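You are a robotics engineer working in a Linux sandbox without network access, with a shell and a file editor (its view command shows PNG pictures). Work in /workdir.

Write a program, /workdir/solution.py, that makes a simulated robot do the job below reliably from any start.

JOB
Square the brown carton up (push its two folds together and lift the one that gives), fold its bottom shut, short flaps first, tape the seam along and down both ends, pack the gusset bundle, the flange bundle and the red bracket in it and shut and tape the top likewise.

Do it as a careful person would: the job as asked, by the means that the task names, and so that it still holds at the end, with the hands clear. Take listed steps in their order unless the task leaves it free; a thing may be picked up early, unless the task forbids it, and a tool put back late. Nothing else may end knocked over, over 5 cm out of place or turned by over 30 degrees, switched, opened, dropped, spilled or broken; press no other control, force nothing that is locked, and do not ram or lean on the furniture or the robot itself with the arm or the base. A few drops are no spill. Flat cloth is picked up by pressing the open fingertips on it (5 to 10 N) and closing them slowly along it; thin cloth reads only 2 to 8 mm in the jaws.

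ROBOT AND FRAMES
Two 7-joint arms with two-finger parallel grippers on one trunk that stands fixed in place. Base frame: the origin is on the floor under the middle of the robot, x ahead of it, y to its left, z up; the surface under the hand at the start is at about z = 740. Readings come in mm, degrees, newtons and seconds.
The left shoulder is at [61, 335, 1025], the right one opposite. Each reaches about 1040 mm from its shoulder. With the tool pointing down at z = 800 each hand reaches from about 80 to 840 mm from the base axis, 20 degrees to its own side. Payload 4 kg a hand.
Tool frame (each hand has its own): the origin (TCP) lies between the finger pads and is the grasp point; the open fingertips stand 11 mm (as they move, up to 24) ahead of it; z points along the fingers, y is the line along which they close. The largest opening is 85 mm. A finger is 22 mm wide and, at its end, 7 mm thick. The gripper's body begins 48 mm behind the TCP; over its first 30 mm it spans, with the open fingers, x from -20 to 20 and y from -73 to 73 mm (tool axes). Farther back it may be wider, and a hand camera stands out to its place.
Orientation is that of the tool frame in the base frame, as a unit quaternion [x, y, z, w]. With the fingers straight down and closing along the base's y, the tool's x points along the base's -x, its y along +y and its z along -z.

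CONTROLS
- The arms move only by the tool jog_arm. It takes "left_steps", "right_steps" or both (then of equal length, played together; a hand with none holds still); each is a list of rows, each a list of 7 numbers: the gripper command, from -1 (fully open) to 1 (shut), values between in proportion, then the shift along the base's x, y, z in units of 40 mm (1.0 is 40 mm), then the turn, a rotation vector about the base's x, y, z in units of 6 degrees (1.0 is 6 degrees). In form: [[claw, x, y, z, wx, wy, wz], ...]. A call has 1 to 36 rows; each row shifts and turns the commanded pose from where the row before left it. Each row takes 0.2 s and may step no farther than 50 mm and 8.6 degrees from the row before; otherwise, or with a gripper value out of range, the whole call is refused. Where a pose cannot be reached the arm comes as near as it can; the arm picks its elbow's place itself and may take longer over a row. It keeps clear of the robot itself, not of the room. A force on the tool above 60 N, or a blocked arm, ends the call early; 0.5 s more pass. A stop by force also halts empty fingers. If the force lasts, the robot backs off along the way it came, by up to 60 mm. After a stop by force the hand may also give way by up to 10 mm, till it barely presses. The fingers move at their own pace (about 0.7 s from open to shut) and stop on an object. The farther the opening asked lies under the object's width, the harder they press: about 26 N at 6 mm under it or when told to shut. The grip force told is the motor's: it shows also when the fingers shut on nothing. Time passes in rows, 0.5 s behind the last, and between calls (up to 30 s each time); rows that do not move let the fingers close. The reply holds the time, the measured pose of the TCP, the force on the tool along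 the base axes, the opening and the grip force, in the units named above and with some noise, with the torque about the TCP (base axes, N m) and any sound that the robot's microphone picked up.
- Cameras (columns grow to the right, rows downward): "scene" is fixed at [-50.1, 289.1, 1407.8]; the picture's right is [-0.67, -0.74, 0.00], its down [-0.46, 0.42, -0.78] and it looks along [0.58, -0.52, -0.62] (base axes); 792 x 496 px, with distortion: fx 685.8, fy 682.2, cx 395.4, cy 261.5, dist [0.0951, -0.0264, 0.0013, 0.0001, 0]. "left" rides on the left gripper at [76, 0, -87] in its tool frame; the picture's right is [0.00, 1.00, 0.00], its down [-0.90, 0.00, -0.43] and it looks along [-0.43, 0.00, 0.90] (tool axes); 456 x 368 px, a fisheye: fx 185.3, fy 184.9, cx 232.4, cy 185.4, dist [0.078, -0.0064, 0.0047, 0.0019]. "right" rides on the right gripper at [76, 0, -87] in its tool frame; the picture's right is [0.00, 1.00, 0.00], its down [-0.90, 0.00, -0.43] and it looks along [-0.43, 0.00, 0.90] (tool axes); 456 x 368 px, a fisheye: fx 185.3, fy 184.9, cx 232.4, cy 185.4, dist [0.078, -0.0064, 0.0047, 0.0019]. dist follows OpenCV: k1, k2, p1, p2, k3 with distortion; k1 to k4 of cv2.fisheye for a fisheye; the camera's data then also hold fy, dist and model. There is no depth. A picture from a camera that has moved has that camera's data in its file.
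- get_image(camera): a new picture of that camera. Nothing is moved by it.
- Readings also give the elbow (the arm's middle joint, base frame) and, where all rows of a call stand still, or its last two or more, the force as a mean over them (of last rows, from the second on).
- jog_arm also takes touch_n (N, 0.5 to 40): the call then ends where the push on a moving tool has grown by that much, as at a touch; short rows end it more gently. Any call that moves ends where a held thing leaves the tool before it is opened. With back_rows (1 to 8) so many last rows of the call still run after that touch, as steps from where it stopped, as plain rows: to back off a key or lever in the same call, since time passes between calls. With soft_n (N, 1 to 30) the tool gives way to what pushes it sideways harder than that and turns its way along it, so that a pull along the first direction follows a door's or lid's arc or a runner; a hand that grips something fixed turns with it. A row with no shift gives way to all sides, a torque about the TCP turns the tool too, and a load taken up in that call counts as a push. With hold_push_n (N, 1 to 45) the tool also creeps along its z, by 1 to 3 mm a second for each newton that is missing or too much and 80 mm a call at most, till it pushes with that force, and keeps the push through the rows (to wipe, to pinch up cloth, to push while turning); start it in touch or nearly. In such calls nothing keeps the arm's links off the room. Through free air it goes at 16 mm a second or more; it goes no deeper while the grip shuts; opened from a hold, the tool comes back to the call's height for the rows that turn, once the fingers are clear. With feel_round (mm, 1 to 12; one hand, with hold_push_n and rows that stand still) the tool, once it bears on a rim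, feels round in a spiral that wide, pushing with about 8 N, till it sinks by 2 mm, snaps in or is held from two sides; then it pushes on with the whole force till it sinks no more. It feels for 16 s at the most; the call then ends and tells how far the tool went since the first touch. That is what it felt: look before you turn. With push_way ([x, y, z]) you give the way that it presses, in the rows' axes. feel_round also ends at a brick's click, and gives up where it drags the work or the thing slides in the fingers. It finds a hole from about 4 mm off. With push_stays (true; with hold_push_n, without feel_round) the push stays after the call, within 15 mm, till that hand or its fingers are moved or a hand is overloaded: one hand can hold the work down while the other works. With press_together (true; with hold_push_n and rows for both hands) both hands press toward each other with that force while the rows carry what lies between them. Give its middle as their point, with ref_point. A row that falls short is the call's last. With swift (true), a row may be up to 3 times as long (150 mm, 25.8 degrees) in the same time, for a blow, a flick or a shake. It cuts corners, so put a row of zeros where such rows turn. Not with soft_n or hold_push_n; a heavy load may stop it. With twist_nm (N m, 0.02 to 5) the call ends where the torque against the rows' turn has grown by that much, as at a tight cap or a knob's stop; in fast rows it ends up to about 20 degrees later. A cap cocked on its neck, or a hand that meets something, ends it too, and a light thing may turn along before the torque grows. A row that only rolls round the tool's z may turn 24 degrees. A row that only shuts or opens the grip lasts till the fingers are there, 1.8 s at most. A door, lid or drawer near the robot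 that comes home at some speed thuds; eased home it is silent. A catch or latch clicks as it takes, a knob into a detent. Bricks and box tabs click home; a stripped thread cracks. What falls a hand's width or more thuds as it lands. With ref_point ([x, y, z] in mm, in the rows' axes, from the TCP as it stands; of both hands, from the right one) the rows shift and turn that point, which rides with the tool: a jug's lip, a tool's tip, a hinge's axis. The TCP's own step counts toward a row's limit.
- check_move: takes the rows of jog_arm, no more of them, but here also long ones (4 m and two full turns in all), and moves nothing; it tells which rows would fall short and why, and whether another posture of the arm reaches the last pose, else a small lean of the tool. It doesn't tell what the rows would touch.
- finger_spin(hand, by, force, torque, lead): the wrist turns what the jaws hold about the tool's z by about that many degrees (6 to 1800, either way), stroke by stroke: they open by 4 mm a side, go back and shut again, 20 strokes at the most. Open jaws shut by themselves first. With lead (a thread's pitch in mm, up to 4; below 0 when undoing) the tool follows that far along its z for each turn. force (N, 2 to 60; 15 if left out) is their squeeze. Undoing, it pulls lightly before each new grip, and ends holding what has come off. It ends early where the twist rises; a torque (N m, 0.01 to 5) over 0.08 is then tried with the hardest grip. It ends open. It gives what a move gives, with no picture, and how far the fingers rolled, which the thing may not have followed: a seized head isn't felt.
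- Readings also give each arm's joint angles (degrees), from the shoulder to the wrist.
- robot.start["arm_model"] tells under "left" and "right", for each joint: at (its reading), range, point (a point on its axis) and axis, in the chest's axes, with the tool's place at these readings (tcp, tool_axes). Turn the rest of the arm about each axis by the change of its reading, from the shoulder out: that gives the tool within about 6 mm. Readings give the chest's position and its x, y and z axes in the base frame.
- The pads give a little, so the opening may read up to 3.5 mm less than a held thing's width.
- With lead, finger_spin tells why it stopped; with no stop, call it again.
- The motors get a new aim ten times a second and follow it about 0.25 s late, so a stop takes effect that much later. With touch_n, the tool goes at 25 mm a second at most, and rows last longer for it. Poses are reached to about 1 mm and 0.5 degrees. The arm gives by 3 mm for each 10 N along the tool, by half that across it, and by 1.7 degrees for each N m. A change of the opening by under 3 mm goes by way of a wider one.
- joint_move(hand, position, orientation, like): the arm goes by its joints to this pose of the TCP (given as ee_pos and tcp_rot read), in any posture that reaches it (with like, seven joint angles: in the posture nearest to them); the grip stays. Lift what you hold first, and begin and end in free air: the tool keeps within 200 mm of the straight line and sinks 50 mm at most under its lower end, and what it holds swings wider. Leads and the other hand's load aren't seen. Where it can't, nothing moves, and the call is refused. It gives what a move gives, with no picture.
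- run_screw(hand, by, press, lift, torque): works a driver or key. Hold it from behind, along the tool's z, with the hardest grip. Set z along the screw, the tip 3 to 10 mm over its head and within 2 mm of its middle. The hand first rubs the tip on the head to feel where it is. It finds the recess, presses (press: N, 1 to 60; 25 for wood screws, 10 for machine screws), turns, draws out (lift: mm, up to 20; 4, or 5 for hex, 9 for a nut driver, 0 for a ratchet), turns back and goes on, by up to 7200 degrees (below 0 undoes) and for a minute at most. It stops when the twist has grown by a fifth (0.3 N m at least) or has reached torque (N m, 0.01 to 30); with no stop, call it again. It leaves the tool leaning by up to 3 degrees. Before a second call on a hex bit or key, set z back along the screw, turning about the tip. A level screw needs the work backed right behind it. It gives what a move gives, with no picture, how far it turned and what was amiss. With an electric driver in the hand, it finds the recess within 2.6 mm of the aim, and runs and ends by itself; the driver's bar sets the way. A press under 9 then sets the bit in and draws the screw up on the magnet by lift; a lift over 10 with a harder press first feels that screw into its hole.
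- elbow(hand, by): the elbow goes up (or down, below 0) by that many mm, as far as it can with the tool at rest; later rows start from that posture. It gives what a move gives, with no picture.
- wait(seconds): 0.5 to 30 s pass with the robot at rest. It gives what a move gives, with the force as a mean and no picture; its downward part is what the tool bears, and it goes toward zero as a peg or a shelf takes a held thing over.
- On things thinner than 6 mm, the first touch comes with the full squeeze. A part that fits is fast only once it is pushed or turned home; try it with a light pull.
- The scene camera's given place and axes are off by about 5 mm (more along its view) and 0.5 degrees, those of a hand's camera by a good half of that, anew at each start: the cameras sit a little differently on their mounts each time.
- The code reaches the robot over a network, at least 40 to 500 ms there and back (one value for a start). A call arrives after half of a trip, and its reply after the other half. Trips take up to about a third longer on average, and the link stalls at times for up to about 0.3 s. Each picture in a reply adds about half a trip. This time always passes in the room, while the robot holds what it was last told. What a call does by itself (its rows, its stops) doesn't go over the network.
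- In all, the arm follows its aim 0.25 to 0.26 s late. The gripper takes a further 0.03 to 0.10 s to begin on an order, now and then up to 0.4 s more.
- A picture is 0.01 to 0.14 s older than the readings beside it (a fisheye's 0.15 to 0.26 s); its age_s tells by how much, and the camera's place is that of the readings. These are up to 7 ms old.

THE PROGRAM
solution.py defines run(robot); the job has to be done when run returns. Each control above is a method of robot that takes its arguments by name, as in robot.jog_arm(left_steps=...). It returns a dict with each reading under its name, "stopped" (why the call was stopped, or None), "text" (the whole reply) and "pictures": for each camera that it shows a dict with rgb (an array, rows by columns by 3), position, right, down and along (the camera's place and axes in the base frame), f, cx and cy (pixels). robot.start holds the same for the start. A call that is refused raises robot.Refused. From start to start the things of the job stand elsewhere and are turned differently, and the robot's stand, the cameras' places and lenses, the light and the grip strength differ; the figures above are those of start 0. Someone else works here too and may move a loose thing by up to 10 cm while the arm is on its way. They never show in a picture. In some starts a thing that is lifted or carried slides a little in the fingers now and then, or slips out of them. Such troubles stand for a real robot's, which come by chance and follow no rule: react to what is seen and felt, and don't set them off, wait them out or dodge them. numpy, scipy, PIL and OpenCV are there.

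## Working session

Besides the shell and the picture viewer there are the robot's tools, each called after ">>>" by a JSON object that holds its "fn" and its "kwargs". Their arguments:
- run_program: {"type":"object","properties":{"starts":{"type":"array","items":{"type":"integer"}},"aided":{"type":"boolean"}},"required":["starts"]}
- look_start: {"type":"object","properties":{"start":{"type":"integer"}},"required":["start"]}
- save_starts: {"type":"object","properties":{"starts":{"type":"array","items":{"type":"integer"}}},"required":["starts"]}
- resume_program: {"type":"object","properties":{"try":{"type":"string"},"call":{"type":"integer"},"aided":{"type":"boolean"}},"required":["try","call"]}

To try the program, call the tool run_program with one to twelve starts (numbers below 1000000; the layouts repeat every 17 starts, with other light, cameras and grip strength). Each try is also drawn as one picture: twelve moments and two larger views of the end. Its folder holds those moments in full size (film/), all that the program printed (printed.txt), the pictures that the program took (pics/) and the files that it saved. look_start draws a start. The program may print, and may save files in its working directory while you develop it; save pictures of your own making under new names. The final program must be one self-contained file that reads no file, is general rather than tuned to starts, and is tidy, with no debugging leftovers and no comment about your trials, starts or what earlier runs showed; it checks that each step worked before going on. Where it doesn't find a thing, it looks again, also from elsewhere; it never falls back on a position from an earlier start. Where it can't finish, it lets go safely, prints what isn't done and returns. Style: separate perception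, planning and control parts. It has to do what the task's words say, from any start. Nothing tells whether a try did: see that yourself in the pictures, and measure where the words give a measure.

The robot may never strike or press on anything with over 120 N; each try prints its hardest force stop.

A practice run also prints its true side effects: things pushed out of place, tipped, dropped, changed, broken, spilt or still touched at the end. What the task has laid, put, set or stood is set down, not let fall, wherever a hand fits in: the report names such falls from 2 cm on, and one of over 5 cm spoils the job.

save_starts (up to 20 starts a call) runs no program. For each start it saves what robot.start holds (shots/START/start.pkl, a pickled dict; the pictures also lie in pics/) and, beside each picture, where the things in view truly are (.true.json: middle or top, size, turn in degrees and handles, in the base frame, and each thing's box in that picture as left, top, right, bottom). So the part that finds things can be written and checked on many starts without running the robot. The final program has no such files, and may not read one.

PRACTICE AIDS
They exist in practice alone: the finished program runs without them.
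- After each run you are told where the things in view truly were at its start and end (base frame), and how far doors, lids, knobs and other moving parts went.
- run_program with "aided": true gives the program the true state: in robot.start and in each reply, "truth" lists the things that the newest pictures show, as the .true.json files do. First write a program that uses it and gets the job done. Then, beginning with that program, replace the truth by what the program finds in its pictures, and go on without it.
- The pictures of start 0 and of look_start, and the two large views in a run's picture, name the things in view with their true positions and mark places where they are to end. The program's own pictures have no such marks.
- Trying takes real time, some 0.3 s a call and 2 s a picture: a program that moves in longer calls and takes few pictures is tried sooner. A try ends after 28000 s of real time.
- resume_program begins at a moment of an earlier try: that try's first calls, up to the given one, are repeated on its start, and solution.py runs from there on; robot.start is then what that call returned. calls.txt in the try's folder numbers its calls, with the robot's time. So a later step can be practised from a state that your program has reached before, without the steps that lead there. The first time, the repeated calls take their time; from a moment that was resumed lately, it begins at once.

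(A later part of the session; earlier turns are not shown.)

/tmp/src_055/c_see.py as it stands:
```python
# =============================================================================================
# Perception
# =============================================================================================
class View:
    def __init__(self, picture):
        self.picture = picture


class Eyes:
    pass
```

```bash
cd /workdir; cat src/c_see.py
```

```text
# =============================================================================================
# Perception: pictures
# =============================================================================================
BINS = 8                # directions in which edges are looked for
TAPE_CONTRAST = 0.035   # the least by which tape is redder than card, even in a glare

# tray, bench: the shares of these in what surrounds a patch of colour.
Blob = namedtuple("Blob", "place area tray bench")


def edge_filters(angle):
    """A pair of filters that answer to steps and to thin lines with their normal at `angle`."""
    v, u = np.mgrid[-5:6, -5:6]
    n, t = (u * cos(angle) + v * sin(angle)) / 1.15, (v * cos(angle) - u * sin(angle)) / 2.2
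    bell = np.exp(-(n * n + t * t) / 2)
    step, line = n * bell, (n * n - (n * n * bell).sum() / bell.sum()) * bell
    return 2 * step / np.abs(step).sum(), 1.7 * line / np.abs(line).sum()


class View:
    """A picture of a hand's fisheye camera: where points fall in it, its colours and its edges."""

    def __init__(self, picture, hand, mount_error=np.zeros(3)):
        self.position = picture["position"] + hand.R @ mount_error
        self.axes = np.array([picture[axis] for axis in ("right", "down", "along")], float)
        self.focal = np.array([picture["f"], picture["fy"]])
        self.centre = np.array([picture["cx"], picture["cy"]])
        self.dist, self.hand = np.array(picture["dist"], float), hand
        r, g, b = np.log(np.asarray(picture["rgb"], np.float32) + 12).transpose(2, 0, 1)
        self.tint = np.dstack([r - g, g - b, g])
        self.lit = ndimage.binary_erosion(ndimage.binary_fill_holes(np.exp(g) > 22), iterations=4)
        self.free = self.lit & ~self.behind_fingers()

    def pixels(self, points):
        x, y, z = np.moveaxis((points - self.position).astype(np.float32)
                              @ self.axes.T.astype(np.float32), -1, 0)
        aside = np.hypot(x, y) + 1e-6
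        angle = np.minimum(np.arctan2(aside, z), 1.5)
        scale = angle * np.polyval([*self.dist[::-1], 1], angle * angle) / aside
        return np.stack([x * scale, y * scale], -1) * self.focal + self.centre

    def behind_fingers(self):
        reach = 24 - 13 * (self.hand.gap / FULL_GAP) ** 2
        tips = [[FINGER_HALF, side * (self.hand.gap / 2 + 9), reach] for side in (-1, 1)]
        (left, row), (right, _) = self.pixels(self.hand.p + tips @ self.hand.R.T)
        v, u = np.indices(self.lit.shape)
        return v > row - 10 + 0.9 * np.maximum(0, np.maximum(left - 8 - u, u - right - 8))

    @cached_property
    def between_fingers(self):
        tips = [[-FINGER_HALF, side * (self.hand.gap / 2 - 4), 11] for side in (-1, 1)]
        (left, row), (right, _) = self.pixels(self.hand.p + tips @ self.hand.R.T)
        v, u = np.indices(self.lit.shape)
        return (left < u) & (u < right) & (v < row + 35)

    @cached_property
    def edges(self):
        """How strong an edge of each direction is at each pixel."""
        tint = self.tint * np.float32([2.5, 2.5, 1])
        energy = np.array([np.sqrt(sum(np.square(cv2.filter2D(tint, -1, kernel)).sum(2)
                                       for kernel in edge_filters(180 * i / BINS)))
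                           for i in range(BINS)])
        return np.maximum(energy - np.roll(energy, BINS // 2, 0), 0)

    @cached_property
    def near_edges(self):
        """How sure it is that an edge of each direction lies within a few pixels."""
        disc = cv2.getStructuringElement(cv2.MORPH_ELLIPSE, (5, 5))
        return np.array([cv2.GaussianBlur(cv2.dilate(sureness(edges) * self.free, disc), (0, 0), 1)
                         for edges in self.edges])

    @cached_property
    def hue(self):
        """How much redder than green, and greener than blue, each pixel is than the bench."""
        a, b, light = cv2.GaussianBlur(self.tint, (0, 0), 0.8).transpose(2, 0, 1)
        wood = self.free & (a > 0.02) & (b > 0.12) & (a + b < 0.75) & (light > np.log(100))
        return a - np.median(a[wood]), b - np.median(b[wood])

    def coloured(self, colour):
        a, b = self.hue
        return self.free & {
            "red": (a > 0.22) & (a - b > 0.36),
            "grey": (b < -0.13) & (b - a < 0.05) & (a < 0.04) & (self.tint[..., 2] > np.log(58)),
            "green": (a < -0.2) & (b - a > 0.08),
            "wood": (np.abs(a) < 0.2) & (b > -0.1)}[colour]

    def blobs(self, colour, height, step=2.0):
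        """The patches of a colour, taken to lie on a level plane."""
        offsets = np.arange(-440, 440, step)
        plane = np.stack(np.broadcast_arrays(self.position[0] + offsets,
                                             self.position[1] + offsets[:, None], height), -1)
        pixels = self.pixels(plane)
        patches = cv2.morphologyEx(self.at(self.coloured(colour), pixels).astype(np.uint8),
                                   cv2.MORPH_OPEN, np.ones((2, 2)))
        grounds = [self.at(self.coloured(ground), pixels) for ground in ("green", "wood")]
        for outline in cv2.findContours(patches, cv2.RETR_LIST, cv2.CHAIN_APPROX_NONE)[0]:
            area = -cv2.contourArea(outline, True) * step ** 2
            if 300 < area < 12000:
                middle, (length, width), yaw = cv2.minAreaRect(outline)
                around = np.zeros_like(patches)
                cv2.ellipse(around, (middle, (length + 16, width + 16), yaw), 1, 4)
                tray, bench = (ground[around > 0].mean() for ground in grounds)
                yield Blob(Place(plane[0, 0] + [middle[0] * step, middle[1] * step, 0],
                                 yaw + 90 * (width > length)), area, tray, bench)

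    def at(self, image, pixels, *layer):
        """The image's values at the nearest pixels; beyond its border, zero."""
        u, v = np.moveaxis(np.rint(pixels).astype(int), -1, 0)
        rows, columns = self.lit.shape
        inside = (u >= 0) & (u < columns) & (v >= 0) & (v < rows)
        return image[(*layer, v * inside, u * inside)] * inside

    def lines(self, points, steps):
        """For short edges in space: pixels, unit normals, bins of direction, lengths in pixels."""
        pixels = self.pixels(points)
        du, dv = np.moveaxis(self.pixels(points + steps / 4) - pixels, -1, 0) * 4
        length = np.hypot(du, dv) + 1e-6
        bins = np.rint(np.arctan2(du, -dv) * BINS / np.pi).astype(int) % BINS
        return pixels, np.stack([-dv, du], -1) / length[..., None], bins, length

    def sees(self, sketch):
        """Which of a sketch's edge points are hidden neither by the fingers nor by its boards."""
        seen = self.at(self.free, self.pixels(sketch.points))
        rays = sketch.points - self.position
        margin = 1 - 7 / np.linalg.norm(rays, axis=1)
        for corner, a, b in sketch.boards:
            inverse = np.linalg.inv(np.column_stack([a, b, np.cross(a, b)]))
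            start, way = inverse @ (self.position - corner), rays @ inverse.T
            k = -start[2] / (way[:, 2] + 1e-12)
            hit = start[:2] + k[:, None] * way[:, :2]
            seen &= ~((k > 0) & (k < margin) & (np.abs(hit - 0.5) < 0.495).all(1))
        return seen


def sureness(strength):
    return strength ** 2 / (strength ** 2 + 0.03 ** 2)


# =============================================================================================
# Perception: sketches of the things, and how they are fitted to pictures
# =============================================================================================
# points, steps: middles and spans of short pieces of edge; boards: (corner, side, side) each.
Sketch = namedtuple("Sketch", "points steps boards", defaults=[()])


def sketch_of(lines, spacing, weights=None, boards=()):
    """A sketch of lines, each given by its corners."""
    points, steps = [], []
    for line, weight in zip(lines, weights or [1] * len(lines)):
        for a, b in zip(line, line[1:]):
            count = max(1, int(np.linalg.norm(b - a) / spacing + 0.87))
            points.append(a + np.outer(np.arange(count) + 0.5, b - a) / count)
            steps.append(np.tile(weight * (b - a) / count, (count, 1)))
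    return Sketch(np.vstack(points), np.vstack(steps), boards)


def posed(sketch, p, R):
    return Sketch(p + sketch.points @ R.T, sketch.steps @ R.T)


def polygon(z, *corners):
    return np.array([(x, y, z) for x, y in corners + corners[:1]], float)


def circle(z, x, y, radius):
    angles = np.linspace(0, 360, int(radius / 2) + 9)[1:]
    return polygon(z, *zip(x + radius * cos(angles), y + radius * sin(angles)))


GUN_SKETCH = sketch_of([circle(24, 37.3, 9.8, 37.2), circle(24, 37.3, 9.8, 54.3),
                        circle(26, 142.4, -50, 12),
                        polygon(9.5, (-154, -28.3), (-21, -28.3), (-21, -6.7), (-154, -6.7))], 6)

# Each good as it may lie on its broad side; the gusset bundle looks different when upside down.
GOOD_SKETCHES = {
    "gusset bundle": [
        sketch_of([polygon(18, (-40, -25), (40, -25), (40, -13), (-12, 25), (-40, 25)) * mirror,
                   circle(18, 2.5, -6.5, 6) * mirror, polygon(18, (-24, -25), (-24, 25))[:2]], 4)
        for mirror in ([1, 1, 1], [1, -1, 1])],
    "flange bundle": [
        sketch_of([polygon(24, *[(side * x, side * y) for side in (1, -1) for x, y in (
            (10, -22), (37, -9), (42, -4), (42, 4), (37, 9), (10, 22), (0, 24))]),
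                   circle(24, 0, 0, 16), circle(24, 32.5, 0, 4.5), circle(24, -32.5, 0, 4.5)], 4)],
    "red bracket": [
        sketch_of([np.array([(-40, y, 6), (-14, y, 36), (14, y, 36), (40, y, 6)]) for y in (-23, 23)]
                  + [np.array([(x, -24, 4), (x, 24, 4)]) for x in (-40, 40)]
                  + [circle(4, x, 0, 4.3) for x in (-24, 24)], 4)]}


def fingers_sketch(hand):
    """The inner faces of the wide open finger pads, and the light strips along their sides."""
    face = [(-9.1, 42.6, -25.2), (-9.1, 42.6, 10.1), (10.4, 42.6, 10.1)]
    strip = [(10.4, y, z) for y, z in ((45, 10.1), (50.6, 10.1), (50.6, -25.2), (45, -25.2))]
    return sketch_of([hand.p + (np.array(line) * [1, side, 1]) @ hand.R.T
                      for line in (face, strip + strip[:1]) for side in (-1, 1)], 2)


def carton_sketch(place, shape):
    """The outlines of the outer faces of all walls and flaps; a crease counts as it is bent."""
    lying = shape.stance == LYING
    sideways, upward = (Z, -place.across) if lying else (place.across, Z)
    long, short = LENGTH * place.along, WIDTH * (place.along * cos(shape.shear)
                                                 + sideways * sin(shape.shear))
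    first = place.at(-LENGTH / 2, 0, BOARD) if lying else place.origin - (long + short) / 2
    corners = first + np.array([0 * long, long, long + short, short, 0 * long])
    lines, weights, boards = [], [], []
    for i, (a, b) in enumerate(zip(corners, corners[1:])):
        run = unit(b - a)
        out = np.cross(run, upward)
        hinge, angle = (SHORT_HINGE, shape.short) if i % 2 else (LONG_HINGE, shape.long)
        ends = [corner + BOARD * out for corner in (a, b)]
        boards.append((a + BOARD / 2 * out - hinge * upward, b - a, 2 * hinge * upward))
        for side, fold, shut in ((upward, angle, shape.shut),
                                 (-upward, 0, shape.stance == UPRIGHT)):
            fold = 90 if shut else fold
            root = a + BOARD / 2 * out + hinge * side + SLOT / 2 * run
            width, height = b - a - SLOT * run, FLAP * (side * cos(fold) - out * sin(fold))
            boards.append((root, width, height))
            face = root + BOARD / 2 * (out * cos(fold) + side * sin(fold))
            edges = [[end, end + hinge * side] for end in ends]
            if not shut or i % 2 == 0:
                edges += [[face, face + height], [face + width, face + width + height]]
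            if not shut:
                edges.append([face + height, face + height + width])
            lines += [[end + hinge * side for end in ends], *edges]
            weights += [np.interp(fold, [10, 40], [0.2, 1])] + [1] * len(edges)
    return sketch_of(lines, 7, weights, boards)


def match(views, sketch):
    """How surely the sketch's visible edges lie on edges of the pictures, from 0 to 1."""
    support = total = 0.0
    for view in views:
        seen = view.sees(sketch)
        pixels, normals, bins, lengths = view.lines(sketch.points[seen], sketch.steps[seen])
        strength = [view.at(view.edges, pixels + k * normals, bins) for k in (-1, 0, 1)]
        support += lengths @ sureness(np.max(strength, 0))
        total += lengths.sum()
    return support / max(total, 60)


def scan(views, sketch, place, reach, turn, step):
    """The best few places for a sketch, within `reach` and `turn` of where it is drawn."""
    offsets = np.arange(-(reach // step), reach // step + 1) * step
    shifts = np.array([(x, y, 0) for x in offsets for y in offsets], np.float32)
    size = np.linalg.norm((sketch.points - place.origin)[:, :2], axis=1).max()
    turns = np.linspace(-turn, turn, 2 * int(np.radians(turn) * size / step / 1.5 + 1) + 1)
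    scores = np.zeros((len(turns), len(shifts)))
    for view in views:
        seen = np.flatnonzero(view.sees(sketch) | (not sketch.boards))
        seen = seen[::len(seen) // 110 + 1]
        weights = view.lines(sketch.points[seen], sketch.steps[seen])[3]
        for score, angle in zip(scores, turns):
            R = rot(Z, angle).T
            points = (sketch.points[seen] - place.origin) @ R + place.origin + shifts[:, None]
            pixels, _, bins, _ = view.lines(points, sketch.steps[seen] @ R)
            score += view.at(view.near_edges, pixels, bins) @ weights / max(weights.sum(), 1)
    peaks = scores.reshape(len(turns), len(offsets), -1)
    peaks = (peaks * (peaks == ndimage.maximum_filter(peaks, 3))).ravel()
    return [Place(place.origin + shifts[best % len(shifts)], place.yaw + turns[best // len(shifts)])
            for best in np.argsort(-peaks)[:4]]


def refine(views, draw, values, spreads):
    """The values, each known to its spread, for which draw(values) lies on the pictures' edges."""
    first = values = np.array(values, float)
    for reach in (7, 5, 4, 3, 2, 2):
        sketch = draw(values)
        nudged = [draw(values + 0.1 * nudge).points for nudge in np.eye(len(values))]
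        rows, misses = [np.diag(1 / np.array(spreads))], [(first - values) / spreads]
        for view in views:
            seen = view.sees(sketch)
            pixels, normals, bins, lengths = view.lines(sketch.points[seen], sketch.steps[seen])
            miss, sure = nearest_edges(view, pixels, normals, bins, reach)
            weights = np.sqrt(sure * lengths / 10 / (1 + (2 * miss / reach) ** 2))
            slopes = [10 * ((view.pixels(points[seen]) - pixels) * normals).sum(1)
                      for points in nudged]
            rows.append(np.transpose(slopes) * weights[:, None])
            misses.append(miss * weights)
        values = values + np.linalg.lstsq(np.vstack(rows), np.hstack(misses), rcond=None)[0]
    return values


def nearest_edges(view, pixels, normals, bins, reach):
    """How far along its normal each pixel's nearest clear edge lies, and how sure that is."""
    offsets = np.arange(-reach - 0.5, reach + 0.6, 0.5)
    u, v = np.moveaxis(pixels[:, None] + offsets[:, None] * normals[:, None], -1, 0)
    strength = ndimage.map_coordinates(view.edges, [bins[:, None] + 0 * u, v, u], order=1)
    middle, offsets = strength[:, 1:-1], offsets[1:-1]
    sure = sureness(middle) * ((middle >= strength[:, :-2]) & (middle >= strength[:, 2:]))
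    best = np.argmax(sure * middle ** 0.25 * np.exp(-(offsets / reach) ** 2), 1)
    return offsets[best], sure[np.arange(len(best)), best]


def mount_error(picture, hand):
    """How far a hand's camera sits from its given place, told by where it sees the fingers."""
    view = View(picture, hand)
    view.free = view.lit

    def draw(error):
        return fingers_sketch(shifted(hand, -hand.R @ error))

    errors = [refine([view], draw, guess, [10] * 3) for guess in product((-5, 0, 5), repeat=3)]
    error = max(errors, key=lambda error: match([view], draw(error)))
    return error if match([view], draw(error)) > 0.8 else np.zeros(3)


def fit_lying(view, sketch, seed, reach):
    """(match, Place) of a rigid thing that lies, turned any way, within `reach` of a point."""
    def place(values):
        return Place(np.array([*values[:2], seed[2]]), values[2])

    def draw(values):
        return posed(sketch, place(values).origin, place(values).R)

    starts = scan([view], draw([*seed[:2], 0]), Place(seed, 0), reach, 180, reach / 6)
    fits = [refine([view], draw, [*start.origin[:2], start.yaw], [20] * 3) for start in starts]
    return best_of((match([view], draw(values)), place(values)) for values in fits)


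def best_of(fits):
    return max(fits, key=lambda fit: fit[0], default=(0, None))


def sure_of(fits, least):
    score, found = best_of(fits)
    return found if score > least else None


# =============================================================================================
# Perception: finding the things
# =============================================================================================
def fit_carton(views, guess, shape, turn):
    """(match, (Place, Shape)) of the carton, in about this shape and near the guess."""
    def read(values):
        return (Place(np.array([*values[:2], shape.stance]), values[2]),
                Shape(shape.stance, *values[3:], shape.shut))

    place = at_height(guess, shape.stance)
    spreads = [20, 20, 10, 3 if shape.shear > 8 else 0.01, *[0.1 if shape.stance == LYING else 8] * 2]
    fits = [read(refine(views, lambda values: carton_sketch(*read(values)),
                        [*start.origin[:2], start.yaw, *shape[1:4]], spreads))
            for start in [place, *scan(views, carton_sketch(place, shape), place, 126, turn, 7)]]
    return best_of((match(views, carton_sketch(*found)), found) for found in fits)


def find_carton(views, guess, shapes, turn=30):
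    """The carton's place and shape, if it is seen in about one of these shapes."""
    fits = []
    for shape in shapes:
        score, found = fit_carton(views, guess, shape, turn)
        # From above, the open carton's rim has the outline of the shut one; tape tells them apart.
        doubtful = shape.shut and shape.stance != LYING and len(shapes) > 1
        if not doubtful or tape_contrasts(views, found[0]).max() > 0.1:
            fits.append((score, found))
            if score > 0.81:
                break
    return sure_of(fits, 0.75)


def find_gun(view):
    """The tape gun as it lies on the bench, found from its red hub."""
    hubs = [blob.place.origin for blob in view.blobs("red", BENCH + 53) if blob.area > 2800]
    return sure_of([fit_lying(view, GUN_SKETCH, hub - 24 * Z, 45) for hub in hubs], 0.85)


def find_hold(view):
    """How the hand that took the picture holds the gun."""
    def draw(values):
        hold = gun_hold(*values)
        R = view.hand.R @ hold.R.T
        return posed(GUN_SKETCH, view.hand.p - R @ hold.p, R)

    fits = [refine([view], draw, [slant, along, 3], [10] * 3)
            for slant in range(12, 60, 5) for along in (-76, -66, -56, -46)]
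    return sure_of([(match([view], draw(values)), gun_hold(*values)) for values in fits], 0.8)


def find_good(good, view, carton, dropped_at=None):
    """Where a good lies outside the carton. One that was dropped may not lie on its broad side."""
    others = [other for other in GOODS if other.colour == good.colour and other != good]
    fits, toppled = [], []
    for blob in view.blobs(good.colour, TRAY_TOP + 18):
        if blob.area < 900 or blob.tray + blob.bench < 0.6 or within(carton, blob.place.origin):
            continue
        seed = at_height(blob.place, TRAY_TOP if blob.tray > blob.bench else BENCH)
        own, *rivals = [best_of(fit_lying(view, sketch, seed.origin, 24)
                                for sketch in GOOD_SKETCHES[each.name]) for each in [good, *others]]
        rival = best_of(rivals)[0]
        if own[0] > rival:
            fits.append(own)
        if dropped_at is not None and rival < 0.88 and blob.area < 5500:
            nearness = 1 - np.linalg.norm(seed.origin - dropped_at) / 200
            toppled.append((nearness, seed.moved(-good.grip_along)))
    return sure_of(fits, 0.87) or sure_of(toppled, 0)


def within(carton, point):
    return bool(np.all(np.abs(carton.local(point)[:2]) < [HALF_LENGTH, HALF_WIDTH]))


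def area_packed(colour, view, carton):
    """How much of a colour is seen inside the open carton."""
    return sum(blob.area for blob in view.blobs(colour, carton.origin[2] + FLOOR + 18)
               if within(carton, blob.place.origin))


def tape_contrasts(views, carton):
    """How much the seam's line differs in hue from the card beside it, at points along it."""
    stations = ([((along, 0, TOP), Z) for along in np.linspace(-100, 100, 11)]
                + [((end * HALF_LENGTH, 0, TOP - down), end * carton.along)
                   for end in (-1, 1) for down in (12, 24, 36)])
    across = np.outer([-10, -7, 7, 10, -50, -42, 42, 50], carton.across)
    contrasts = np.zeros(len(stations))
    for view, (i, (point, normal)) in product(views, enumerate(stations)):
        pixels = view.pixels(carton.at(*point) + across)
        facing = unit(view.position - carton.at(*point)) @ normal
        if facing > 0.25 and view.at(view.free | view.between_fingers, pixels).all():
            a, b = (np.diff(view.at(hue, pixels).reshape(2, -1).mean(1))[0] for hue in view.hue)
            contrasts[i] = max(contrasts[i], -a + abs(b) / 3)
    return contrasts
```

```bash
cd /workdir; cat src/d_arm.py src/e_paths.py
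```

```text
# =============================================================================================
# Planning: arm postures
# =============================================================================================
class ArmModel:
    """Kinematics of one arm. It foresees the postures that the arm takes along a path."""

    def __init__(self, start, hand):
        model = start["arm_model"][hand]
        chest, origin = np.array(start["chest axes"]).T, np.array(start["chest position"])
        self.outward = -END[hand]
        self.zero = np.array(model["at"])
        self.low, self.high = np.array(model["range"]).T
        self.points = np.array(model["point"]) @ chest.T + origin
        self.axes = np.array([unit(chest @ axis) for axis in model["axis"]])
        self.tool = Pose(chest @ model["tcp"] + origin, chest @ np.array(model["tool_axes"]).T)
        self.straight, points, joint_axes = self.forward(np.zeros(7))
        self.shoulder = points[1]
        self.upper, self.fore = np.diff(points[[1, 3, 5], 2])
        self.hand_length = self.straight.p[2] - points[5, 2]
        self.signs = np.sign([axis @ (Y if i % 2 else Z) for i, axis in enumerate(joint_axes)])

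    def forward(self, q):
        """Tool pose, and a point on and the axis of each joint."""
        R, shift, points, joint_axes = np.eye(3), np.zeros(3), [], []
        for point, axis, angle in zip(self.points, self.axes, q - self.zero):
            points.append(R @ point + shift)
            joint_axes.append(R @ axis)
            R = R @ rot(axis, angle)
            shift = points[-1] - R @ point
        tool = Pose(R @ self.tool.p + shift, R @ self.tool.R)
        return tool, np.array(points), np.array(joint_axes)

    def wrist(self, pose):
        return pose.p - pose.R[:, 2] * self.hand_length

    def stretch(self, pose):
        return np.linalg.norm(self.wrist(pose) - self.shoulder)

    def elbow_circle(self, wrist):
        """Unit vectors from the shoulder: to the wrist, square to that upward, and outward."""
        line = unit(wrist - self.shoulder)
        up = unit(Z - line * line[2])
        return line, up, self.outward * np.cross(up, line)

    def posture(self, pose, swivel):
        """Joint angles for a pose, with the elbow swung outward by `swivel`."""
        wrist, reach = self.wrist(pose), self.stretch(pose)
        line, up, out = self.elbow_circle(wrist)
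        ahead = (self.upper ** 2 - self.fore ** 2 + reach ** 2) / (2 * reach)
        aside = np.sqrt(max(self.upper ** 2 - ahead ** 2, 1.0))
        upper = unit(line * ahead + aside * (cos(swivel) * up + sin(swivel) * out))
        fore = unit(wrist - self.shoulder - upper * self.upper)
        hinge = self.signs[3] * unit(np.cross(upper, fore))
        bend = np.degrees(np.arccos(upper @ fore))
        frames = [np.column_stack([np.cross(hinge, v), hinge, v]) for v in (upper, fore)]

        def euler(R, sign):
            a, b, c = Rotation.from_matrix(R).as_euler("ZYZ", degrees=True)
            return [a, b, c] if sign > 0 else [a + 180, -b, c + 180]

        q = [*euler(frames[0], self.signs[1]), self.signs[3] * bend,
             *euler(frames[1].T @ pose.R @ self.straight.R.T, self.signs[5])]
        return self.follow(nearest_turn(np.array(q) * self.signs, 0), pose)[0]

    def follow(self, q, pose):
        """The least joint motion that reaches a nearby pose; also the joints' points."""
        for _ in range(3):
            tool, points, joint_axes = self.forward(q)
            error = np.r_[(pose.p - tool.p) / 300, np.radians(turn_between(tool.R, pose.R))]
            if np.linalg.norm(error) < 2e-3:
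                break
            J = np.vstack([np.cross(joint_axes, tool.p - points).T / 300, joint_axes.T])
            q = q + np.degrees(J.T @ np.linalg.solve(J @ J.T + 1e-4 * np.eye(6), error))
        return q, points

    def ease(self, q, path):
        """The least room, in degrees, to joint limits and to awkward elbows along a path."""
        room, before = np.inf, path[0]
        for goal in path:
            count = max(np.linalg.norm(goal.p - before.p) / 35,
                        np.linalg.norm(turn_between(before.R, goal.R)) / 8)
            for k in np.linspace(0, 1, int(count) + 2)[1:]:
                pose = between(before, goal, k)
                q, points = self.follow(q, pose)
                _, up, out = self.elbow_circle(points[5])
                elbow = points[3] - self.shoulder
                swivel = np.degrees(np.arctan2(elbow @ out, elbow @ up))
                limits = np.minimum(q - self.low, self.high - q) * [.5, 1, .3, 1.5, .3, 1, .5]
                room = min(room, limits.min(), (swivel + 40) / 2, (95 - swivel) / 2,
                           np.hypot(q[1], 4) if abs(q[1]) < 15 else np.inf,
                           (self.upper + self.fore - 3 - self.stretch(pose)) / 2)
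                if room < -10:
                    return room
            before = goal
        return room

    def best_posture(self, path):
        """The posture at the path's first pose that leaves most room along it, and that room."""
        postures = [self.posture(path[0], swivel) for swivel in (20, 35, 5, 50, -10, 65)]
        room, q = max(((self.ease(q, path), q) for q in postures), key=lambda way: min(way[0], 25))
        return q, room

    def raised(self, pose, height=CLEAR_HEIGHT):
        """The pose at a clear height, drawn toward the shoulder till the arm is not stretched."""
        pose = shifted(pose, Z * max(0.0, height - pose.p[2]))
        for _ in range(40):
            if self.stretch(pose) > 685:
                pose = shifted(pose, 10 * unit((self.shoulder - self.wrist(pose)) * [1, 1, 0]))
        return pose

    def flight(self, q, start, goal):
        """Free-air path. The hand twists the long way round where the short way has no room."""
        def split(R):
            axis = np.cross(-Z, R[:, 2])
            size = np.linalg.norm(axis)
            swing = Rotation.from_rotvec(axis / max(size, 1e-9) * np.arctan2(size, -R[2, 2]))
            return swing.as_rotvec(degrees=True), heading_of(swing.inv().apply(R[:, 0]))

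        def path(twist):
            count = int(max(abs(twist), np.linalg.norm(swing1 - swing0)) / 16)
            return [Pose(start.p + k * (goal.p - start.p),
                         Rotation.from_rotvec(swing0 + k * (swing1 - swing0), True).as_matrix()
                         @ axes(-Z, heading(twist0 + k * twist)), goal.gap)
                    for k in np.linspace(0, 1, count + 2)[1:]]

        (swing0, twist0), (swing1, twist1) = split(start.R), split(goal.R)
        short = nearest_turn(twist1 - twist0, 0)
        if abs(short) < 45:
            return path(short)
        ways = [path(short), path(short - 360 * np.sign(short))]
        return max(ways, key=lambda way: min(self.ease(q, [start] + way), 8))


# =============================================================================================
# Planning: hand poses
# =============================================================================================
CLAMP_GAP, FOLD_GAP = 55.0, 30.0


def both_hands(pose_of, *args, **options):
    return {hand: pose_of(hand, *args, **options) for hand in HANDS}


def in_turn(steps):
    """[{hand: pose}, ...] as {hand: [poses]}."""
    return {hand: [step[hand] for step in steps] for hand in steps[0]}


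def lifted(step, by):
    return {hand: shifted(pose, Z * by) for hand, pose in step.items()}


def looking(model, target):
    """A point of the bench in the middle of what the fingers leave of the camera's view."""
    way = unit((target - model.shoulder) * [1, 1, 0])
    over = model.shoulder + way * max((target - model.shoulder) @ way - 45, 320)
    return model.raised(Pose(over, axes(-Z, way), FULL_GAP))


def parked(hand):
    return Pose(np.array([400.0, -195.0 - END[hand] * 340, CLEAR_HEIGHT]), axes(-Z, X))


def leaning(hand, carton, lean):
    """Fingers down, camera toward this hand's end of the carton, wrist leant that way."""
    outward = END[hand] * carton.along
    return axes(-outward * sin(lean) - Z * cos(lean), outward)


# ---- squaring
def folds(carton, shear):
    """The carton's left fold on the bench, and the right fold that rises."""
    return (carton.at(-LENGTH / 2, 0, 5),
            carton.at(LENGTH / 2 + WIDTH * cos(shear), 0, 5 + WIDTH * sin(shear)))


def on_folds(carton, shear, push_left, push_right):
    """Fingertips against the two folds, leaning out of the way of the walls as these rise."""
    low, high = folds(carton, shear)
    lean_left = np.interp(shear, [20, 75, 90, 115, 130], [0, 20, 30, 40, 50])
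    lean_right = np.interp(shear, [20, 60, 130], [0, 25, 50])
    low = low + carton.along * push_left + Z * (22 * sin(lean_left) - 3.5)
    return {"left": placed(low, leaning("left", carton, lean_left),
                           [-FINGER_HALF, 0, 23], FOLD_GAP),
            "right": placed(high + push_right * unit(low - high),
                            leaning("right", carton, -lean_right),
                            [-FINGER_HALF, 0, 14], FOLD_GAP)}


def squaring(carton, shear):
    """Steps that raise the right fold to well past square, as the card springs back.

    The carton is slid into the room that it frees, away from what lies beside its left fold.
    """
    steps = []
    for angle in (6, 10, 20, 30, 45, 60, 75, 90, 100, 115, 130):
        if angle > shear:
            slide = 0.9 * WIDTH * max(0.0, cos(shear) - max(cos(angle), 0.0))
            steps.append(on_folds(carton.moved(slide), angle,
                                  np.interp(angle, [6, 10, 20, 30], [18, 12, 8, 3]),
                                  np.interp(angle, [6, 10, 20, 30], [13, 9, 5, 0])))
    return steps, carton.moved(slide + 22)


# ---- carrying the carton between both hands
def clamp_from_side(hand, carton, half, roll, tilt):
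    """Open fingertips on an end wall, `half` from the carton's middle, the hand behind them.

    At roll 0 the camera hangs below the hand; at 90 it faces the robot. Tilt takes the wrist
    away from the camera's side.
    """
    outward = END[hand] * carton.along
    back = rot(-carton.along, roll) @ Z
    edge = FINGER_HALF * np.sign(tilt)
    R = axes(-outward * cos(tilt) - back * sin(tilt), -back)
    return placed(carton.origin + outward * half + back * edge, R, [-edge, 0, 21], CLAMP_GAP)


def clamp_from_above(hand, carton, half, up, gap=CLAMP_GAP):
    """Open fingers flat against an end wall, pointing down."""
    R = rot(carton.along, -10 * END[hand]) @ leaning(hand, carton, 6)
    return placed(carton.at(END[hand] * half, 0, up), R, [-FINGER_HALF, 0, 21], gap)


def on_the_way(start, goal, k):
    return Place(start.origin + k * (goal.origin - start.origin),
                 start.yaw + k * nearest_turn(goal.yaw - start.yaw, 0))


def standing_up(carton, shear):
    """Stages (place, roll, tilt) that take the lying carton onto its top flaps."""
    middle = carton.moved(WIDTH / 2 * cos(shear), 0, WIDTH / 2 * sin(shear) - 6)
    high = at_height(FOLDING_SPOT, 900)
    return ([(middle, 0, 48), (middle.moved(up=35), 0, 48)]
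            + [(on_the_way(middle.moved(up=35), high, k), 0, 48 - 28 * k ** 2) for k in (0.5, 1)]
            + [(high, roll, max(1, 20 - roll / 3)) for roll in range(15, 91, 15)]
            + [(at_height(high, INVERTED + up), 90, 1) for up in (20, -15)])


def turning_over(carton):
    """Stages (place, roll, tilt) that take the carton from its top flaps onto its bottom."""
    high = at_height(FOLDING_SPOT, INVERTED + 65)
    return ([(carton, 20, 35), (carton.moved(up=65), 20, 35)]
            + [(high, 20, tilt) for tilt in (25, 15, 5, 0)]
            + [(high, 20 - roll, 0) for roll in range(15, 181, 15)]
            + [(high, -160, tilt) for tilt in (-5, -15, -25, -35)]
            + [(at_height(high, UPRIGHT + up), -160, -35) for up in (20, -22)])


# ---- flaps
def on_short_flap(hand, carton, angle, off=0.0):
    """Shut fingertips on the outer face of this hand's short flap, folded in by `angle`."""
    outward = END[hand] * carton.along
    R = leaning(hand, carton, np.interp(angle, [130, 160], [25, 8]))
    normal = outward * cos(angle) + Z * sin(angle)
    point = (carton.at(END[hand] * (HALF_LENGTH - 2), 0, SHORT_HINGE)
             + 53 * (Z * cos(angle) - outward * sin(angle)) + normal * (2 + off))
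    return placed(point, R, [-FINGER_HALF * np.sign(normal @ R[:, 0]), 0, 24], 0)


def on_long_flap(hand, carton, angle, off=0.0):
    """Shut fingertips on a long flap: the left hand has the near one, the right the far one."""
    outward, R = END[hand] * carton.across, leaning(hand, carton, 45)
    normal = outward * cos(angle) + Z * sin(angle)
    point = (carton.at(0, END[hand] * (HALF_WIDTH - 2), LONG_HINGE)
             + 58 * (Z * cos(angle) - outward * sin(angle)) + normal * (2 + off))
    return placed(point, R, [FINGER_HALF, -7 * np.sign(outward @ R[:, 1]), 24], 0)


def holding_down(carton, along, up, across=0.0):
    """Open left hand with a fingertip on each long flap, `up` over the shut carton's top."""
    way = heading(carton.yaw + 45)
    R = axes(way * sin(50) - Z * cos(50), Z)
    return placed(carton.at(along, across, TOP + up), R, [-FINGER_HALF, 0, 21], FULL_GAP)


# ---- the tape gun
def hand_on_gun(gun, hold, gap=None):
    return Pose(gun.p + gun.R @ hold.p, gun.R @ hold.R, gap)


def gun_on_tip(place, pitch):
    """The gun at its place on the bench, its handle raised by `pitch` about its tip."""
    return placed(place.at(*GUN_TIP), place.R @ rot(Y, pitch), GUN_TIP)


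def gun_rolling(carton, point, pitch):
    """The gun with its roller at a point in the carton's frame; its handle leads at `pitch`."""
    x = -(carton.along * cos(pitch) + Z * sin(pitch))
    return placed(carton.at(*point), axes(carton.across, x), ROLLER)


def roller_give(hand, roller, force):
    """How far a force on the roller moves it, by the give of the arm that holds the gun."""
    lever = roller - hand.p
    return (hand.R @ ([0.15, 0.15, 0.3] * (force @ hand.R))
            + np.radians(1.7e-3) * np.cross(np.cross(lever, force), lever))


# The roller's middle in the carton's frame, the gun's pitch, and the force on the roller.
Roll = namedtuple("Roll", "point pitch push")


def in_air(along, across, up, pitch):
    return Roll(np.array([along, across, up], float), pitch, np.zeros(3))


def on_carton(along, up, facing, pitch, force):
    """The roller on a point of the carton whose face looks up, tipped by `facing` along it."""
    normal = np.array([sin(facing), 0.0, cos(facing)])
    return Roll(np.array([along, 0.0, up]) + ROLLER_RADIUS * normal, pitch, force * normal)


TO_SEAM = [in_air(0, 180, 125, 45), in_air(-150, 70, 115, 55), in_air(-150, 0, 75, 70),
           in_air(-146, 0, -12, 88)]
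FIRST_TAIL = [on_carton(-HALF_LENGTH, up, -90, 88, 5.8) for up in (-12, 24)]
# The long flaps end short of the end wall, so the roller climbs the first edge in two steps.
OVER_FIRST_EDGE = [on_carton(along, up, facing, 88, force) for along, up, facing, force in (
    (-HALF_LENGTH, 42, -90, 5.8), (-HALF_LENGTH, 45, -55, 5.8), (-107, TOP, -40, 5.8),
    (-104, TOP, -25, 6), (-90, TOP, -15, 6.8), (-62, TOP, 0, 7.5))]
ALONG_SEAM = [on_carton(along, TOP, 0, pitch, 8)
              for along, pitch in ((-62, 88), (-10, 86), (45, 82), (104, 75))]
# Pressing with the handle low would pry the gun in the jaws, so the roller passes the second
# edge lightly.
TO_EDGE = [on_carton(104, TOP, 0, 65, 3), on_carton(107, TOP, 0, 30, 2)]
ROUND_EDGE = [on_carton(112, TOP, 0, 27, 2), in_air(121, 0, 63, 24), in_air(128, 0, 56, 21),
              in_air(130, 0, 48, 20), in_air(130, 0, 40, 20)]
DOWN_SECOND_END = [on_carton(HALF_LENGTH, up, 90, 20, 5.6) for up in (40, 24)]
SECOND_TAIL = [on_carton(HALF_LENGTH, -7, 90, 20, 5.6)]
CUTTING = [on_carton(HALF_LENGTH, -7, 90, pitch, 5) for pitch in range(42, 67, 4)]
FROM_SEAM = [in_air(152, 0, -5, 45), in_air(165, 0, 90, 40), in_air(140, 150, 70, 42)]


def hand_for_roll(carton, roll, hold):
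    """The hand's aim for a roll, deeper by what the arm gives under its push."""
    hand = hand_on_gun(gun_rolling(carton, roll.point, roll.pitch), hold)
    return shifted(hand, -roller_give(hand, carton.at(*roll.point), carton.R @ roll.push))


# ---- goods
def on_good(good, place, up=0.0, gap=None):
    return Pose(place.at(good.grip_along, 0, good.grip_up + 22.5 + up), axes(-Z, place.along), gap)


def in_slot(good, carton, side, up=0.0):
    """The hand that holds a good `up` over its slot, its camera on that side of the carton.

    It leans away from the nearer end wall and, higher up, keeps to the carton's middle.
    """
    lean = good.slot / 3 * np.interp(up, [95, 200], [1, 0])
    R = rot(carton.across, -lean) @ axes(-Z, side * carton.across)
    along = good.slot * np.interp(up, [22, 95, 200], [1, 0.5, 0])
    return Pose(carton.at(along, -20 * side, FLOOR + good.grip_up + 22.5 + up), R)


def way_to_pack(model, good, place, carton):
    """Of the ways round to take a good and to set it in, the one that leaves the arm most room."""
    places = [place, Place(place.origin, place.yaw + 180)][:1 + good.symmetric]
    ways = []
    for place, side in product(places, (1, -1)):
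        taking = [on_good(good, place, 100, 72), on_good(good, place), on_good(good, place, 50),
                  model.raised(on_good(good, place), CARRY_HEIGHT)]
        setting = [in_slot(good, carton, side, up) for up in (200, 95, 0)]
        q, room = model.best_posture(taking[::-1])
        room = min(room, model.ease(q, [taking[-1], *model.flight(q, taking[-1], setting[0]),
                                        *setting]))
        ways.append((min(room, 12) + side, place, side,
                     [*taking, *model.flight(q, taking[-1], setting[0]), *setting]))
    return max(ways, key=lambda way: way[0])[1:]
```

```bash
cd /workdir; cat src/f_control.py; cat src/z_dev.py
```

```text
# =============================================================================================
# Control
# =============================================================================================
ROW_TIME, ROW_SHIFT, ROW_TURN, MOST_ROWS = 0.2, 40.0, 6.0, 36


class Arms:
    """Turns hand paths into robot calls and keeps track of where the hands were told to be."""

    def __init__(self, robot):
        self.robot = robot
        self.reading = robot.start
        self.model = {hand: ArmModel(robot.start, hand) for hand in HANDS}
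        self.aim = {hand: self.pose(hand)._replace(gap=FULL_GAP) for hand in HANDS}
        self.mount_error = {hand: mount_error(robot.start["pictures"][hand], self.pose(hand))
                            for hand in HANDS}
        self.heard = ""
        self.emptied_over = {}      # the point of the bench over which each hand last lost its load

    # ---- readings
    def pose(self, hand):
        return Pose(np.array(self.reading[hand + "_ee_pos"]),
                    Rotation.from_quat(self.reading[hand + "_tcp_rot"]).as_matrix(), self.gap(hand))

    def force(self, hand):
        return np.array(self.reading[hand + "_force"])

    def joints(self, hand):
        return np.array(self.reading[hand + "_joint angles"])

    def gap(self, hand):
        return self.reading[hand + "_opening"]

    def squeeze(self, hand):
        return self.reading[hand + "_gripper_force"]

    def holds(self, hand):
        return self.gap(hand) > 12 and self.squeeze(hand) > 4

    def view(self, hand):
        picture = self.robot.get_image(camera=hand)["pictures"][hand]
        return View(picture, self.pose(hand), self.mount_error[hand])

    def note(self, reading):
        loaded = [hand for hand in HANDS if self.holds(hand)]
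        self.reading = reading
        self.heard += " " + str(reading.get("heard") or "")
        for hand in loaded:
            if not self.holds(hand):
                self.emptied_over[hand] = np.array([*self.pose(hand).p[:2], BENCH])

    def wait(self, seconds):
        self.note(self.robot.wait(seconds=seconds))

    def take_aim_from_readings(self, *hands):
        for hand in hands:
            self.aim[hand] = self.pose(hand)._replace(gap=self.aim[hand].gap)

    # ---- motion
    def rows(self, paths, speed, turn, rest):
        """Rows that play the hands' paths together, and the aims that they end at."""
        aim, rows = {hand: self.aim[hand] for hand in paths}, {hand: [] for hand in paths}
        for goals in zip(*paths.values()):
            steps = {hand: (goal.p - aim[hand].p, turn_between(aim[hand].R, goal.R))
                     for hand, goal in zip(paths, goals)}
            time = max(max(np.linalg.norm(shift) / speed, np.linalg.norm(spin) / turn)
                       for shift, spin in steps.values())
            count = max(1, int(np.ceil(time / ROW_TIME - 1e-6)))
            for hand, goal in zip(paths, goals):
                aim[hand] = goal._replace(gap=aim[hand].gap if goal.gap is None else goal.gap)
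                shift, spin = steps[hand]
                row = [1 - 2 * aim[hand].gap / FULL_GAP,
                       *(shift / count / ROW_SHIFT), *(spin / count / ROW_TURN)]
                rows[hand] += [[float(v) for v in row]] * count
        for hand in paths:
            rows[hand] += [rows[hand][-1][:1] + [0.0] * 6] * rest
        return rows, aim

    def move(self, paths, speed=100, turn=25, rest=3, **options):
        """Play paths {hand: pose or poses}. Returns why the robot stopped early, or None."""
        paths = {hand: [path] if isinstance(path, Pose) else path for hand, path in paths.items()}
        rows, aim = self.rows(paths, speed, turn, rest)
        for first in range(0, len(next(iter(rows.values()))), MOST_ROWS):
            steps = {hand + "_steps": rows[hand][first:first + MOST_ROWS] for hand in rows}
            self.note(self.robot.jog_arm(**steps, **options))
            if self.reading["stopped"]:
                break
        self.aim.update(aim)
        if self.reading["stopped"]:
            self.take_aim_from_readings(*HANDS)
        elif "out of reach" in self.reading["text"]:
            self.take_aim_from_readings(*paths)
            return "out of reach"
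        return self.reading["stopped"]

    def play(self, paths, **options):
        """Play paths that must run to their end."""
        stop = self.move(paths, **options)
        if stop:
            raise Trouble(f"a hand was stopped ({stop})")

    def fly(self, goals, speed=220, turn=40, rest=3):
        flights = {hand: self.model[hand].flight(self.joints(hand), self.aim[hand], goal)
                   for hand, goal in goals.items()}
        count = max(map(len, flights.values()))
        return self.move({hand: resampled(self.aim[hand], flight, count)
                          for hand, flight in flights.items()}, speed, turn, rest)

    def go(self, goals, **options):
        """Take hands through free air to {hand: pose}, and make sure that they get there."""
        for _ in range(4):
            stop = self.fly(goals, **options)
            if stop and "limit" in stop:
                raise Trouble(f"a hand met something on its way ({stop})")
            off = [hand for hand, goal in goals.items()
                   if np.linalg.norm(self.pose(hand).p - goal.p) > 4
                   or np.linalg.norm(turn_between(self.pose(hand).R, goal.R)) > 1.2]
            if not off:
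                return
            self.take_aim_from_readings(*off)
        raise Trouble(f"the {off[0]} hand cannot get to where it is needed")

    def descend(self, goals):
        """Move into a narrow place, ready to stop at anything that is in the way."""
        if self.move(goals, touch_n=9):
            raise Trouble("something is in the way of the fingers")

    def grip(self, hand, gap, rest=4):
        self.move({hand: self.aim[hand]._replace(gap=gap)}, rest=rest)

    def rise(self, *hands):
        """Lift hands to where they pass over everything on the bench."""
        goals = {hand: self.model[hand].raised(self.aim[hand]) for hand in hands
                 if self.aim[hand].p[2] < CLEAR_HEIGHT - 20}
        if goals:
            self.move(goals, speed=220, rest=0)

    def prepare(self, paths):
        """Take hands over the top to the first of {hand: poses}, in postures that suit them all."""
        self.rise(*paths)
        highs = {hand: self.model[hand].raised(path[0]) for hand, path in paths.items()}
        for hand, path in paths.items():
            model, q, aim = self.model[hand], self.joints(hand), self.aim[hand]
            room = model.ease(q, [aim, *model.flight(q, aim, highs[hand]), *path])
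            if room < 10:
                posture, best = model.best_posture([highs[hand], *path])
                if best > room + 2:
                    self.change_posture(hand, highs[hand], posture)
        firsts = {hand: path[0] for hand, path in paths.items()}
        if any(np.linalg.norm(highs[hand].p - firsts[hand].p) > 1 for hand in paths):
            self.fly(highs, rest=0)
        self.go(firsts)

    def swing_elbow(self, hand, swivel):
        posture = self.model[hand].posture(self.aim[hand], swivel)
        if np.abs(posture - self.joints(hand)).max() > 10:
            self.change_posture(hand, self.aim[hand], posture)

    def change_posture(self, hand, pose, like):
        try:
            self.note(self.robot.joint_move(
                hand=hand, position=pose.p.tolist(), like=like.tolist(),
                orientation=Rotation.from_matrix(pose.R).as_quat().tolist()))
        except self.robot.Refused:
            return
        self.aim[hand] = pose._replace(gap=self.aim[hand].gap)
        if self.reading["stopped"]:
            self.take_aim_from_readings(*HANDS)


class Roller:
    """Runs the roller of the held gun over the carton.

    The robot keeps up the push by itself. Each roll goes on from where the last one ended, so
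    what the hand creeps for that carries over and makes up for errors in what was seen.
    """

    def __init__(self, arms, carton, hold, roll):
        self.arms, self.carton, self.hold, self.roll = arms, carton, hold, roll
        self.weight, self.gap = arms.force("right") * Z, arms.gap("right")

    def drift(self, hand):
        return hand.p - hand_for_roll(self.carton, self.roll, self.hold).p

    def glide(self, *rolls, rest=3, **options):
        drift, path = self.drift(self.arms.aim["right"]), []
        for goal in rolls:
            count = int(abs(goal.pitch - self.roll.pitch) / 3) + 1
            path += [hand_for_roll(self.carton,
                                   Roll(*(a + k * (b - a) for a, b in zip(self.roll, goal))),
                                   self.hold) for k in np.linspace(0, 1, count + 1)[1:]]
            self.roll = goal
        self.arms.play({"right": [shifted(pose, drift) for pose in path]},
                       speed=30, turn=14, rest=rest, **options)
        if abs(self.arms.gap("right") - self.gap) > 6:
            raise Trouble("the tape gun has given way in the fingers")
        if np.linalg.norm(self.drift(self.arms.pose("right"))) > 28:
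            raise Trouble("the roller does not meet the carton where it should")

    def press(self, *rolls):
        """Roll on through these, pushing as each says."""
        for roll in rolls:
            wanted, normal = np.linalg.norm(roll.push), self.carton.R @ unit(roll.push)
            for _ in range(3):
                self.glide(roll, rest=5, push_way=(-normal).tolist(), hold_push_n=float(wanted))
                if (self.arms.force("right") - self.weight) @ normal > 0.7 * wanted:
                    break


def resampled(start, path, count):
    """The path from `start` as `count` evenly spread poses."""
    poses = [start] + path
    marks = np.linspace(0, len(path), count + 1)[1:]
    firsts = np.minimum(marks.astype(int), len(path) - 1)
    return [between(poses[i], poses[i + 1], mark - i) for i, mark in zip(firsts, marks)]




# ======================================= DEV ==================================================
import pickle, os, glob, sys, traceback, time
np.set_printoptions(precision=1, suppress=True, linewidth=200)
_LOG = open('log.txt', 'a')
def log(*a): _LOG.write(" ".join(map(str, a)) + "\n"); _LOG.flush()
_print = print
def print(*a): _print(*a); log('PRINT', *a)
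def _pack(v):
    if isinstance(v, tuple): return ('T', type(v).__name__, tuple(v))
    if isinstance(v, dict): return ('D', [(_pack(k), _pack(x)) for k, x in v.items()])
    return ('V', v)
def _unpack(v):
    return globals()[v[1]](*v[2]) if v[0] == 'T' else {_unpack(k): _unpack(x) for k, x in v[1]} if v[0] == 'D' else v[1]
class Spy:
    def __init__(s, robot, n=0):
        s.r = robot; s.Refused = robot.Refused; s.start = dict(robot.start); s.n = n; s.T = {}; s.job = None; s.fresh = {}; s.tag = ''
        s.truth(s.start); os.makedirs('st', exist_ok=True); os.makedirs('ds', exist_ok=True)
    def truth(s, r):
        if r.get('truth'): s.fresh = {t['name'].replace('brown carton ', ''): t for t in r['truth']}; s.T.update(s.fresh)
    def save(s):
        j = s.job
        if j: pickle.dump((_pack({k: v for k, v in vars(j.arms).items() if k in ('aim', 'mount_error', 'emptied_over')}), _pack({k: v for k, v in vars(j).items() if k not in ("arms", "steps")})), open(f'st/{s.n}.pkl', 'wb'))
    def __getattr__(s, name):
        def call(**kw):
            s.save()
            try: r = getattr(s.r, name)(**kw)
            except s.Refused as e: log('REFUSED', name, e); raise
            s.n += 1; s.truth(r)
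            names = []; f = sys._getframe(1)
            while f:
                if (hasattr(_Job, f.f_code.co_name) and f.f_code.co_name not in ('attempt', 'perform')) or f.f_code.co_name == 'press': names.append(f.f_code.co_name)
                f = f.f_back
            s.tag = '<'.join(names[:2])
            if name == 'get_image':
                h = kw['camera']; pic = dict(r['pictures'][h]); rgb = pic.pop('rgb'); cv2.imwrite(f'ds/{s.n}.png', np.ascontiguousarray(rgb[..., ::-1])); j = s.job
                pickle.dump(dict(pic=pic, camera=h, tag='<'.join(names), truth=s.fresh, hand=tuple(j.arms.pose(h)), error=j.arms.mount_error[h],
                                 carton=tuple(j.carton), shape=j.shape and tuple(j.shape)), open(f'ds/{s.n}.pkl', 'wb'))
                return r
            hs = [h for h in HANDS if h + '_steps' in kw or kw.get('hand') == h] or HANDS
            msg = f"[{s.n}] {s.tag}{'' if name=='jog_arm' else ' '+name} {r['t']:.0f}s"
            for h in hs: msg += f" | {h[0]} {np.array(r[h+'_ee_pos']).round().astype(int)} F{np.array(r[h+'_force'])} g{r[h+'_opening']:.0f}/{r[h+'_gripper_force']:.0f} q{np.array(r[h+'_joint angles']).round().astype(int)}"
            head = ' / '.join(l for l in r['text'].split('\n') if l and not l.startswith(('t: ', 'left_', 'right_', 'chest', 'truth', 'left joints', 'right joints', 'stops so far')))[:130]
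            log(' '.join(msg.split()).replace('[ ', '['), ('!! ' + head) if head else '')
            return r
        return call
def true_carton(T, guess):
    P = lambda k, f='centre': np.array(T[k][f], float)
    shear = next((v for v in (T.get('left wall', {}).get('now'), T.get('right wall', {}).get('now'), 180 - T['back wall']['now'] if 'back wall' in T else None) if v is not None), None)
    if 'brown carton' not in T: return None
    b = T['brown carton']; yaw = nearest_turn(b['yaw'], guess.yaw, 180)
    if b['tilt'] < 45: return Place(np.array([*b['centre'][:2], BENCH]), yaw), Shape(LYING, 2.0 if shear is None else shear)
    z = b['centre'][2]; end = 'bottom' if z > 830 else 'top'
    sh = 90.0 if shear is None else shear
    if end == 'top': sh = 180 - sh
    o = P('brown carton') + (heading(yaw + 90) * 77 + heading(yaw) * 75 * cos(sh)) * (1 if end == 'bottom' else -1)
    if 'left wall' in T and 'right wall' in T: o = (P('left wall') + P('right wall')) / 2
    ang = lambda ks: (lambda v: float(np.mean(v)) if v else None)([T[f'{k} {end} flap']['now'] for k in ks if f'{k} {end} flap' in T])
    s, l = ang(('left', 'right')), ang(('front', 'back')); st = INVERTED if end == 'bottom' else UPRIGHT
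    return Place(np.array([*o[:2], st]), yaw), Shape(st, sh, 90.0 if s is None else s, 0.0 if l is None else l, bool(l and l > 80))
def true_hold(g, hand):
    o = hand.R.T @ (np.array(g['centre']) - hand.p); h = hand.R.T @ (np.array(g['handles'][0]) - hand.p); d = o - h
    b = np.degrees(np.arctan2(d[2], d[0])); p = -gun_hold(b, 0, 0).R @ o
    return b, p
def _pl(p): return p and f'{p.origin.round().astype(int)} {p.yaw:.1f}'
def watch(spy):
    G = globals(); old = {k: G[k] for k in ('sure_of', 'find_carton', 'find_gun', 'find_hold', 'find_good', 'area_packed', 'tape_contrasts')}; S = []
    def sure_of(fits, least): S.append([round(float(f[0]), 2) for f in sorted(fits, key=lambda f: -f[0])[:2]]); return old['sure_of'](fits, least)
    def err(p, q): return f' ERR {q.local(p.origin).round().astype(int)} {nearest_turn(p.yaw - q.yaw, 0, 180):.1f}' if p else f' TRUE {_pl(q)}'
    def thing(name): g = spy.fresh.get(name); return g and Place(np.array(g['centre'], float), g['yaw'])
    def find_carton(views, guess, shapes, *a):
        S.clear(); r = old['find_carton'](views, guess, shapes, *a); t = true_carton(spy.fresh, r[0] if r else guess)
        log(f'   @{spy.n} carton', S, r and _pl(r[0]), r and np.round(r[1][1:]).astype(int), (err(r and r[0], t[0]) + f' {np.round(t[1][1:4]).astype(int)}') if t else ''); return r
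    def find_gun(view):
        S.clear(); r = old['find_gun'](view); t = thing('red tape gun'); log(f'   @{spy.n} gun', S, _pl(r), err(r, t) + f" tilt {spy.fresh['red tape gun']['tilt']}" if t else ''); return r
    def find_hold(view):
        S.clear(); r = old['find_hold'](view); g = spy.fresh.get('red tape gun')
        log(f'   @{spy.n} hold', S, r and (round(float(slant_of(r)), 1), r.p), ('TRUE %.1f %s' % true_hold(g, view.hand)) if g else ''); return r
    def find_good(good, *a):
        S.clear(); r = old['find_good'](good, *a); t = thing(good.name); log(f'   @{spy.n} {good.name}', S, _pl(r), err(r, t) + f" tilt {spy.fresh[good.name]['tilt']}" if t else ''); return r
    def area_packed(*a): r = old['area_packed'](*a); log(f'   @{spy.n} area', a[0], round(r)); return r
    def tape_contrasts(*a):
        r = old['tape_contrasts'](*a)
        if sys._getframe(1).f_code.co_name == 'is_taped': log(f'   @{spy.n} tape', (r * 100).round().astype(int))
        return r
    G.update({k: v for k, v in locals().items() if k in old})
_Job = Job
def drive(robot, src=None, n=0, first=0, last=99):
    """Run steps first..last, optionally resuming from call n of run src."""
    spy = Spy(robot, n)
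    if src:
        S = pickle.load(open('/workdir/shots/0/start.pkl', 'rb')); spy.start.setdefault('arm_model', S['arm_model']); spy.start['pictures'] = S['pictures']
        globals()['mount_error'] = lambda *a: np.zeros(3)
    job = _Job(spy); spy.job = job; watch(spy); log('mount', job.arms.mount_error)
    if src:
        a, j = pickle.load(open(glob.glob(f'/workdir/runs/{src}/st/{n}.pkl')[0], 'rb'))
        vars(job.arms).update(_unpack(a)); vars(job).update(_unpack(j))
    steps = job.steps()
    def wrap(i, step):
        def go():
            log(f'=== step {i} {step.name} from call {spy.n}'); step.act()
        return step._replace(act=go)
    job.steps = lambda: [wrap(i, s) for i, s in enumerate(steps) if first <= i <= last]
    class J(_Job):
        def __new__(cls, robot): return job
    globals()['Job'] = J
    try: _run(spy)
    except Exception: log(traceback.format_exc()); raise
    finally: spy.save(); globals()['Job'] = _Job
_run = run
```

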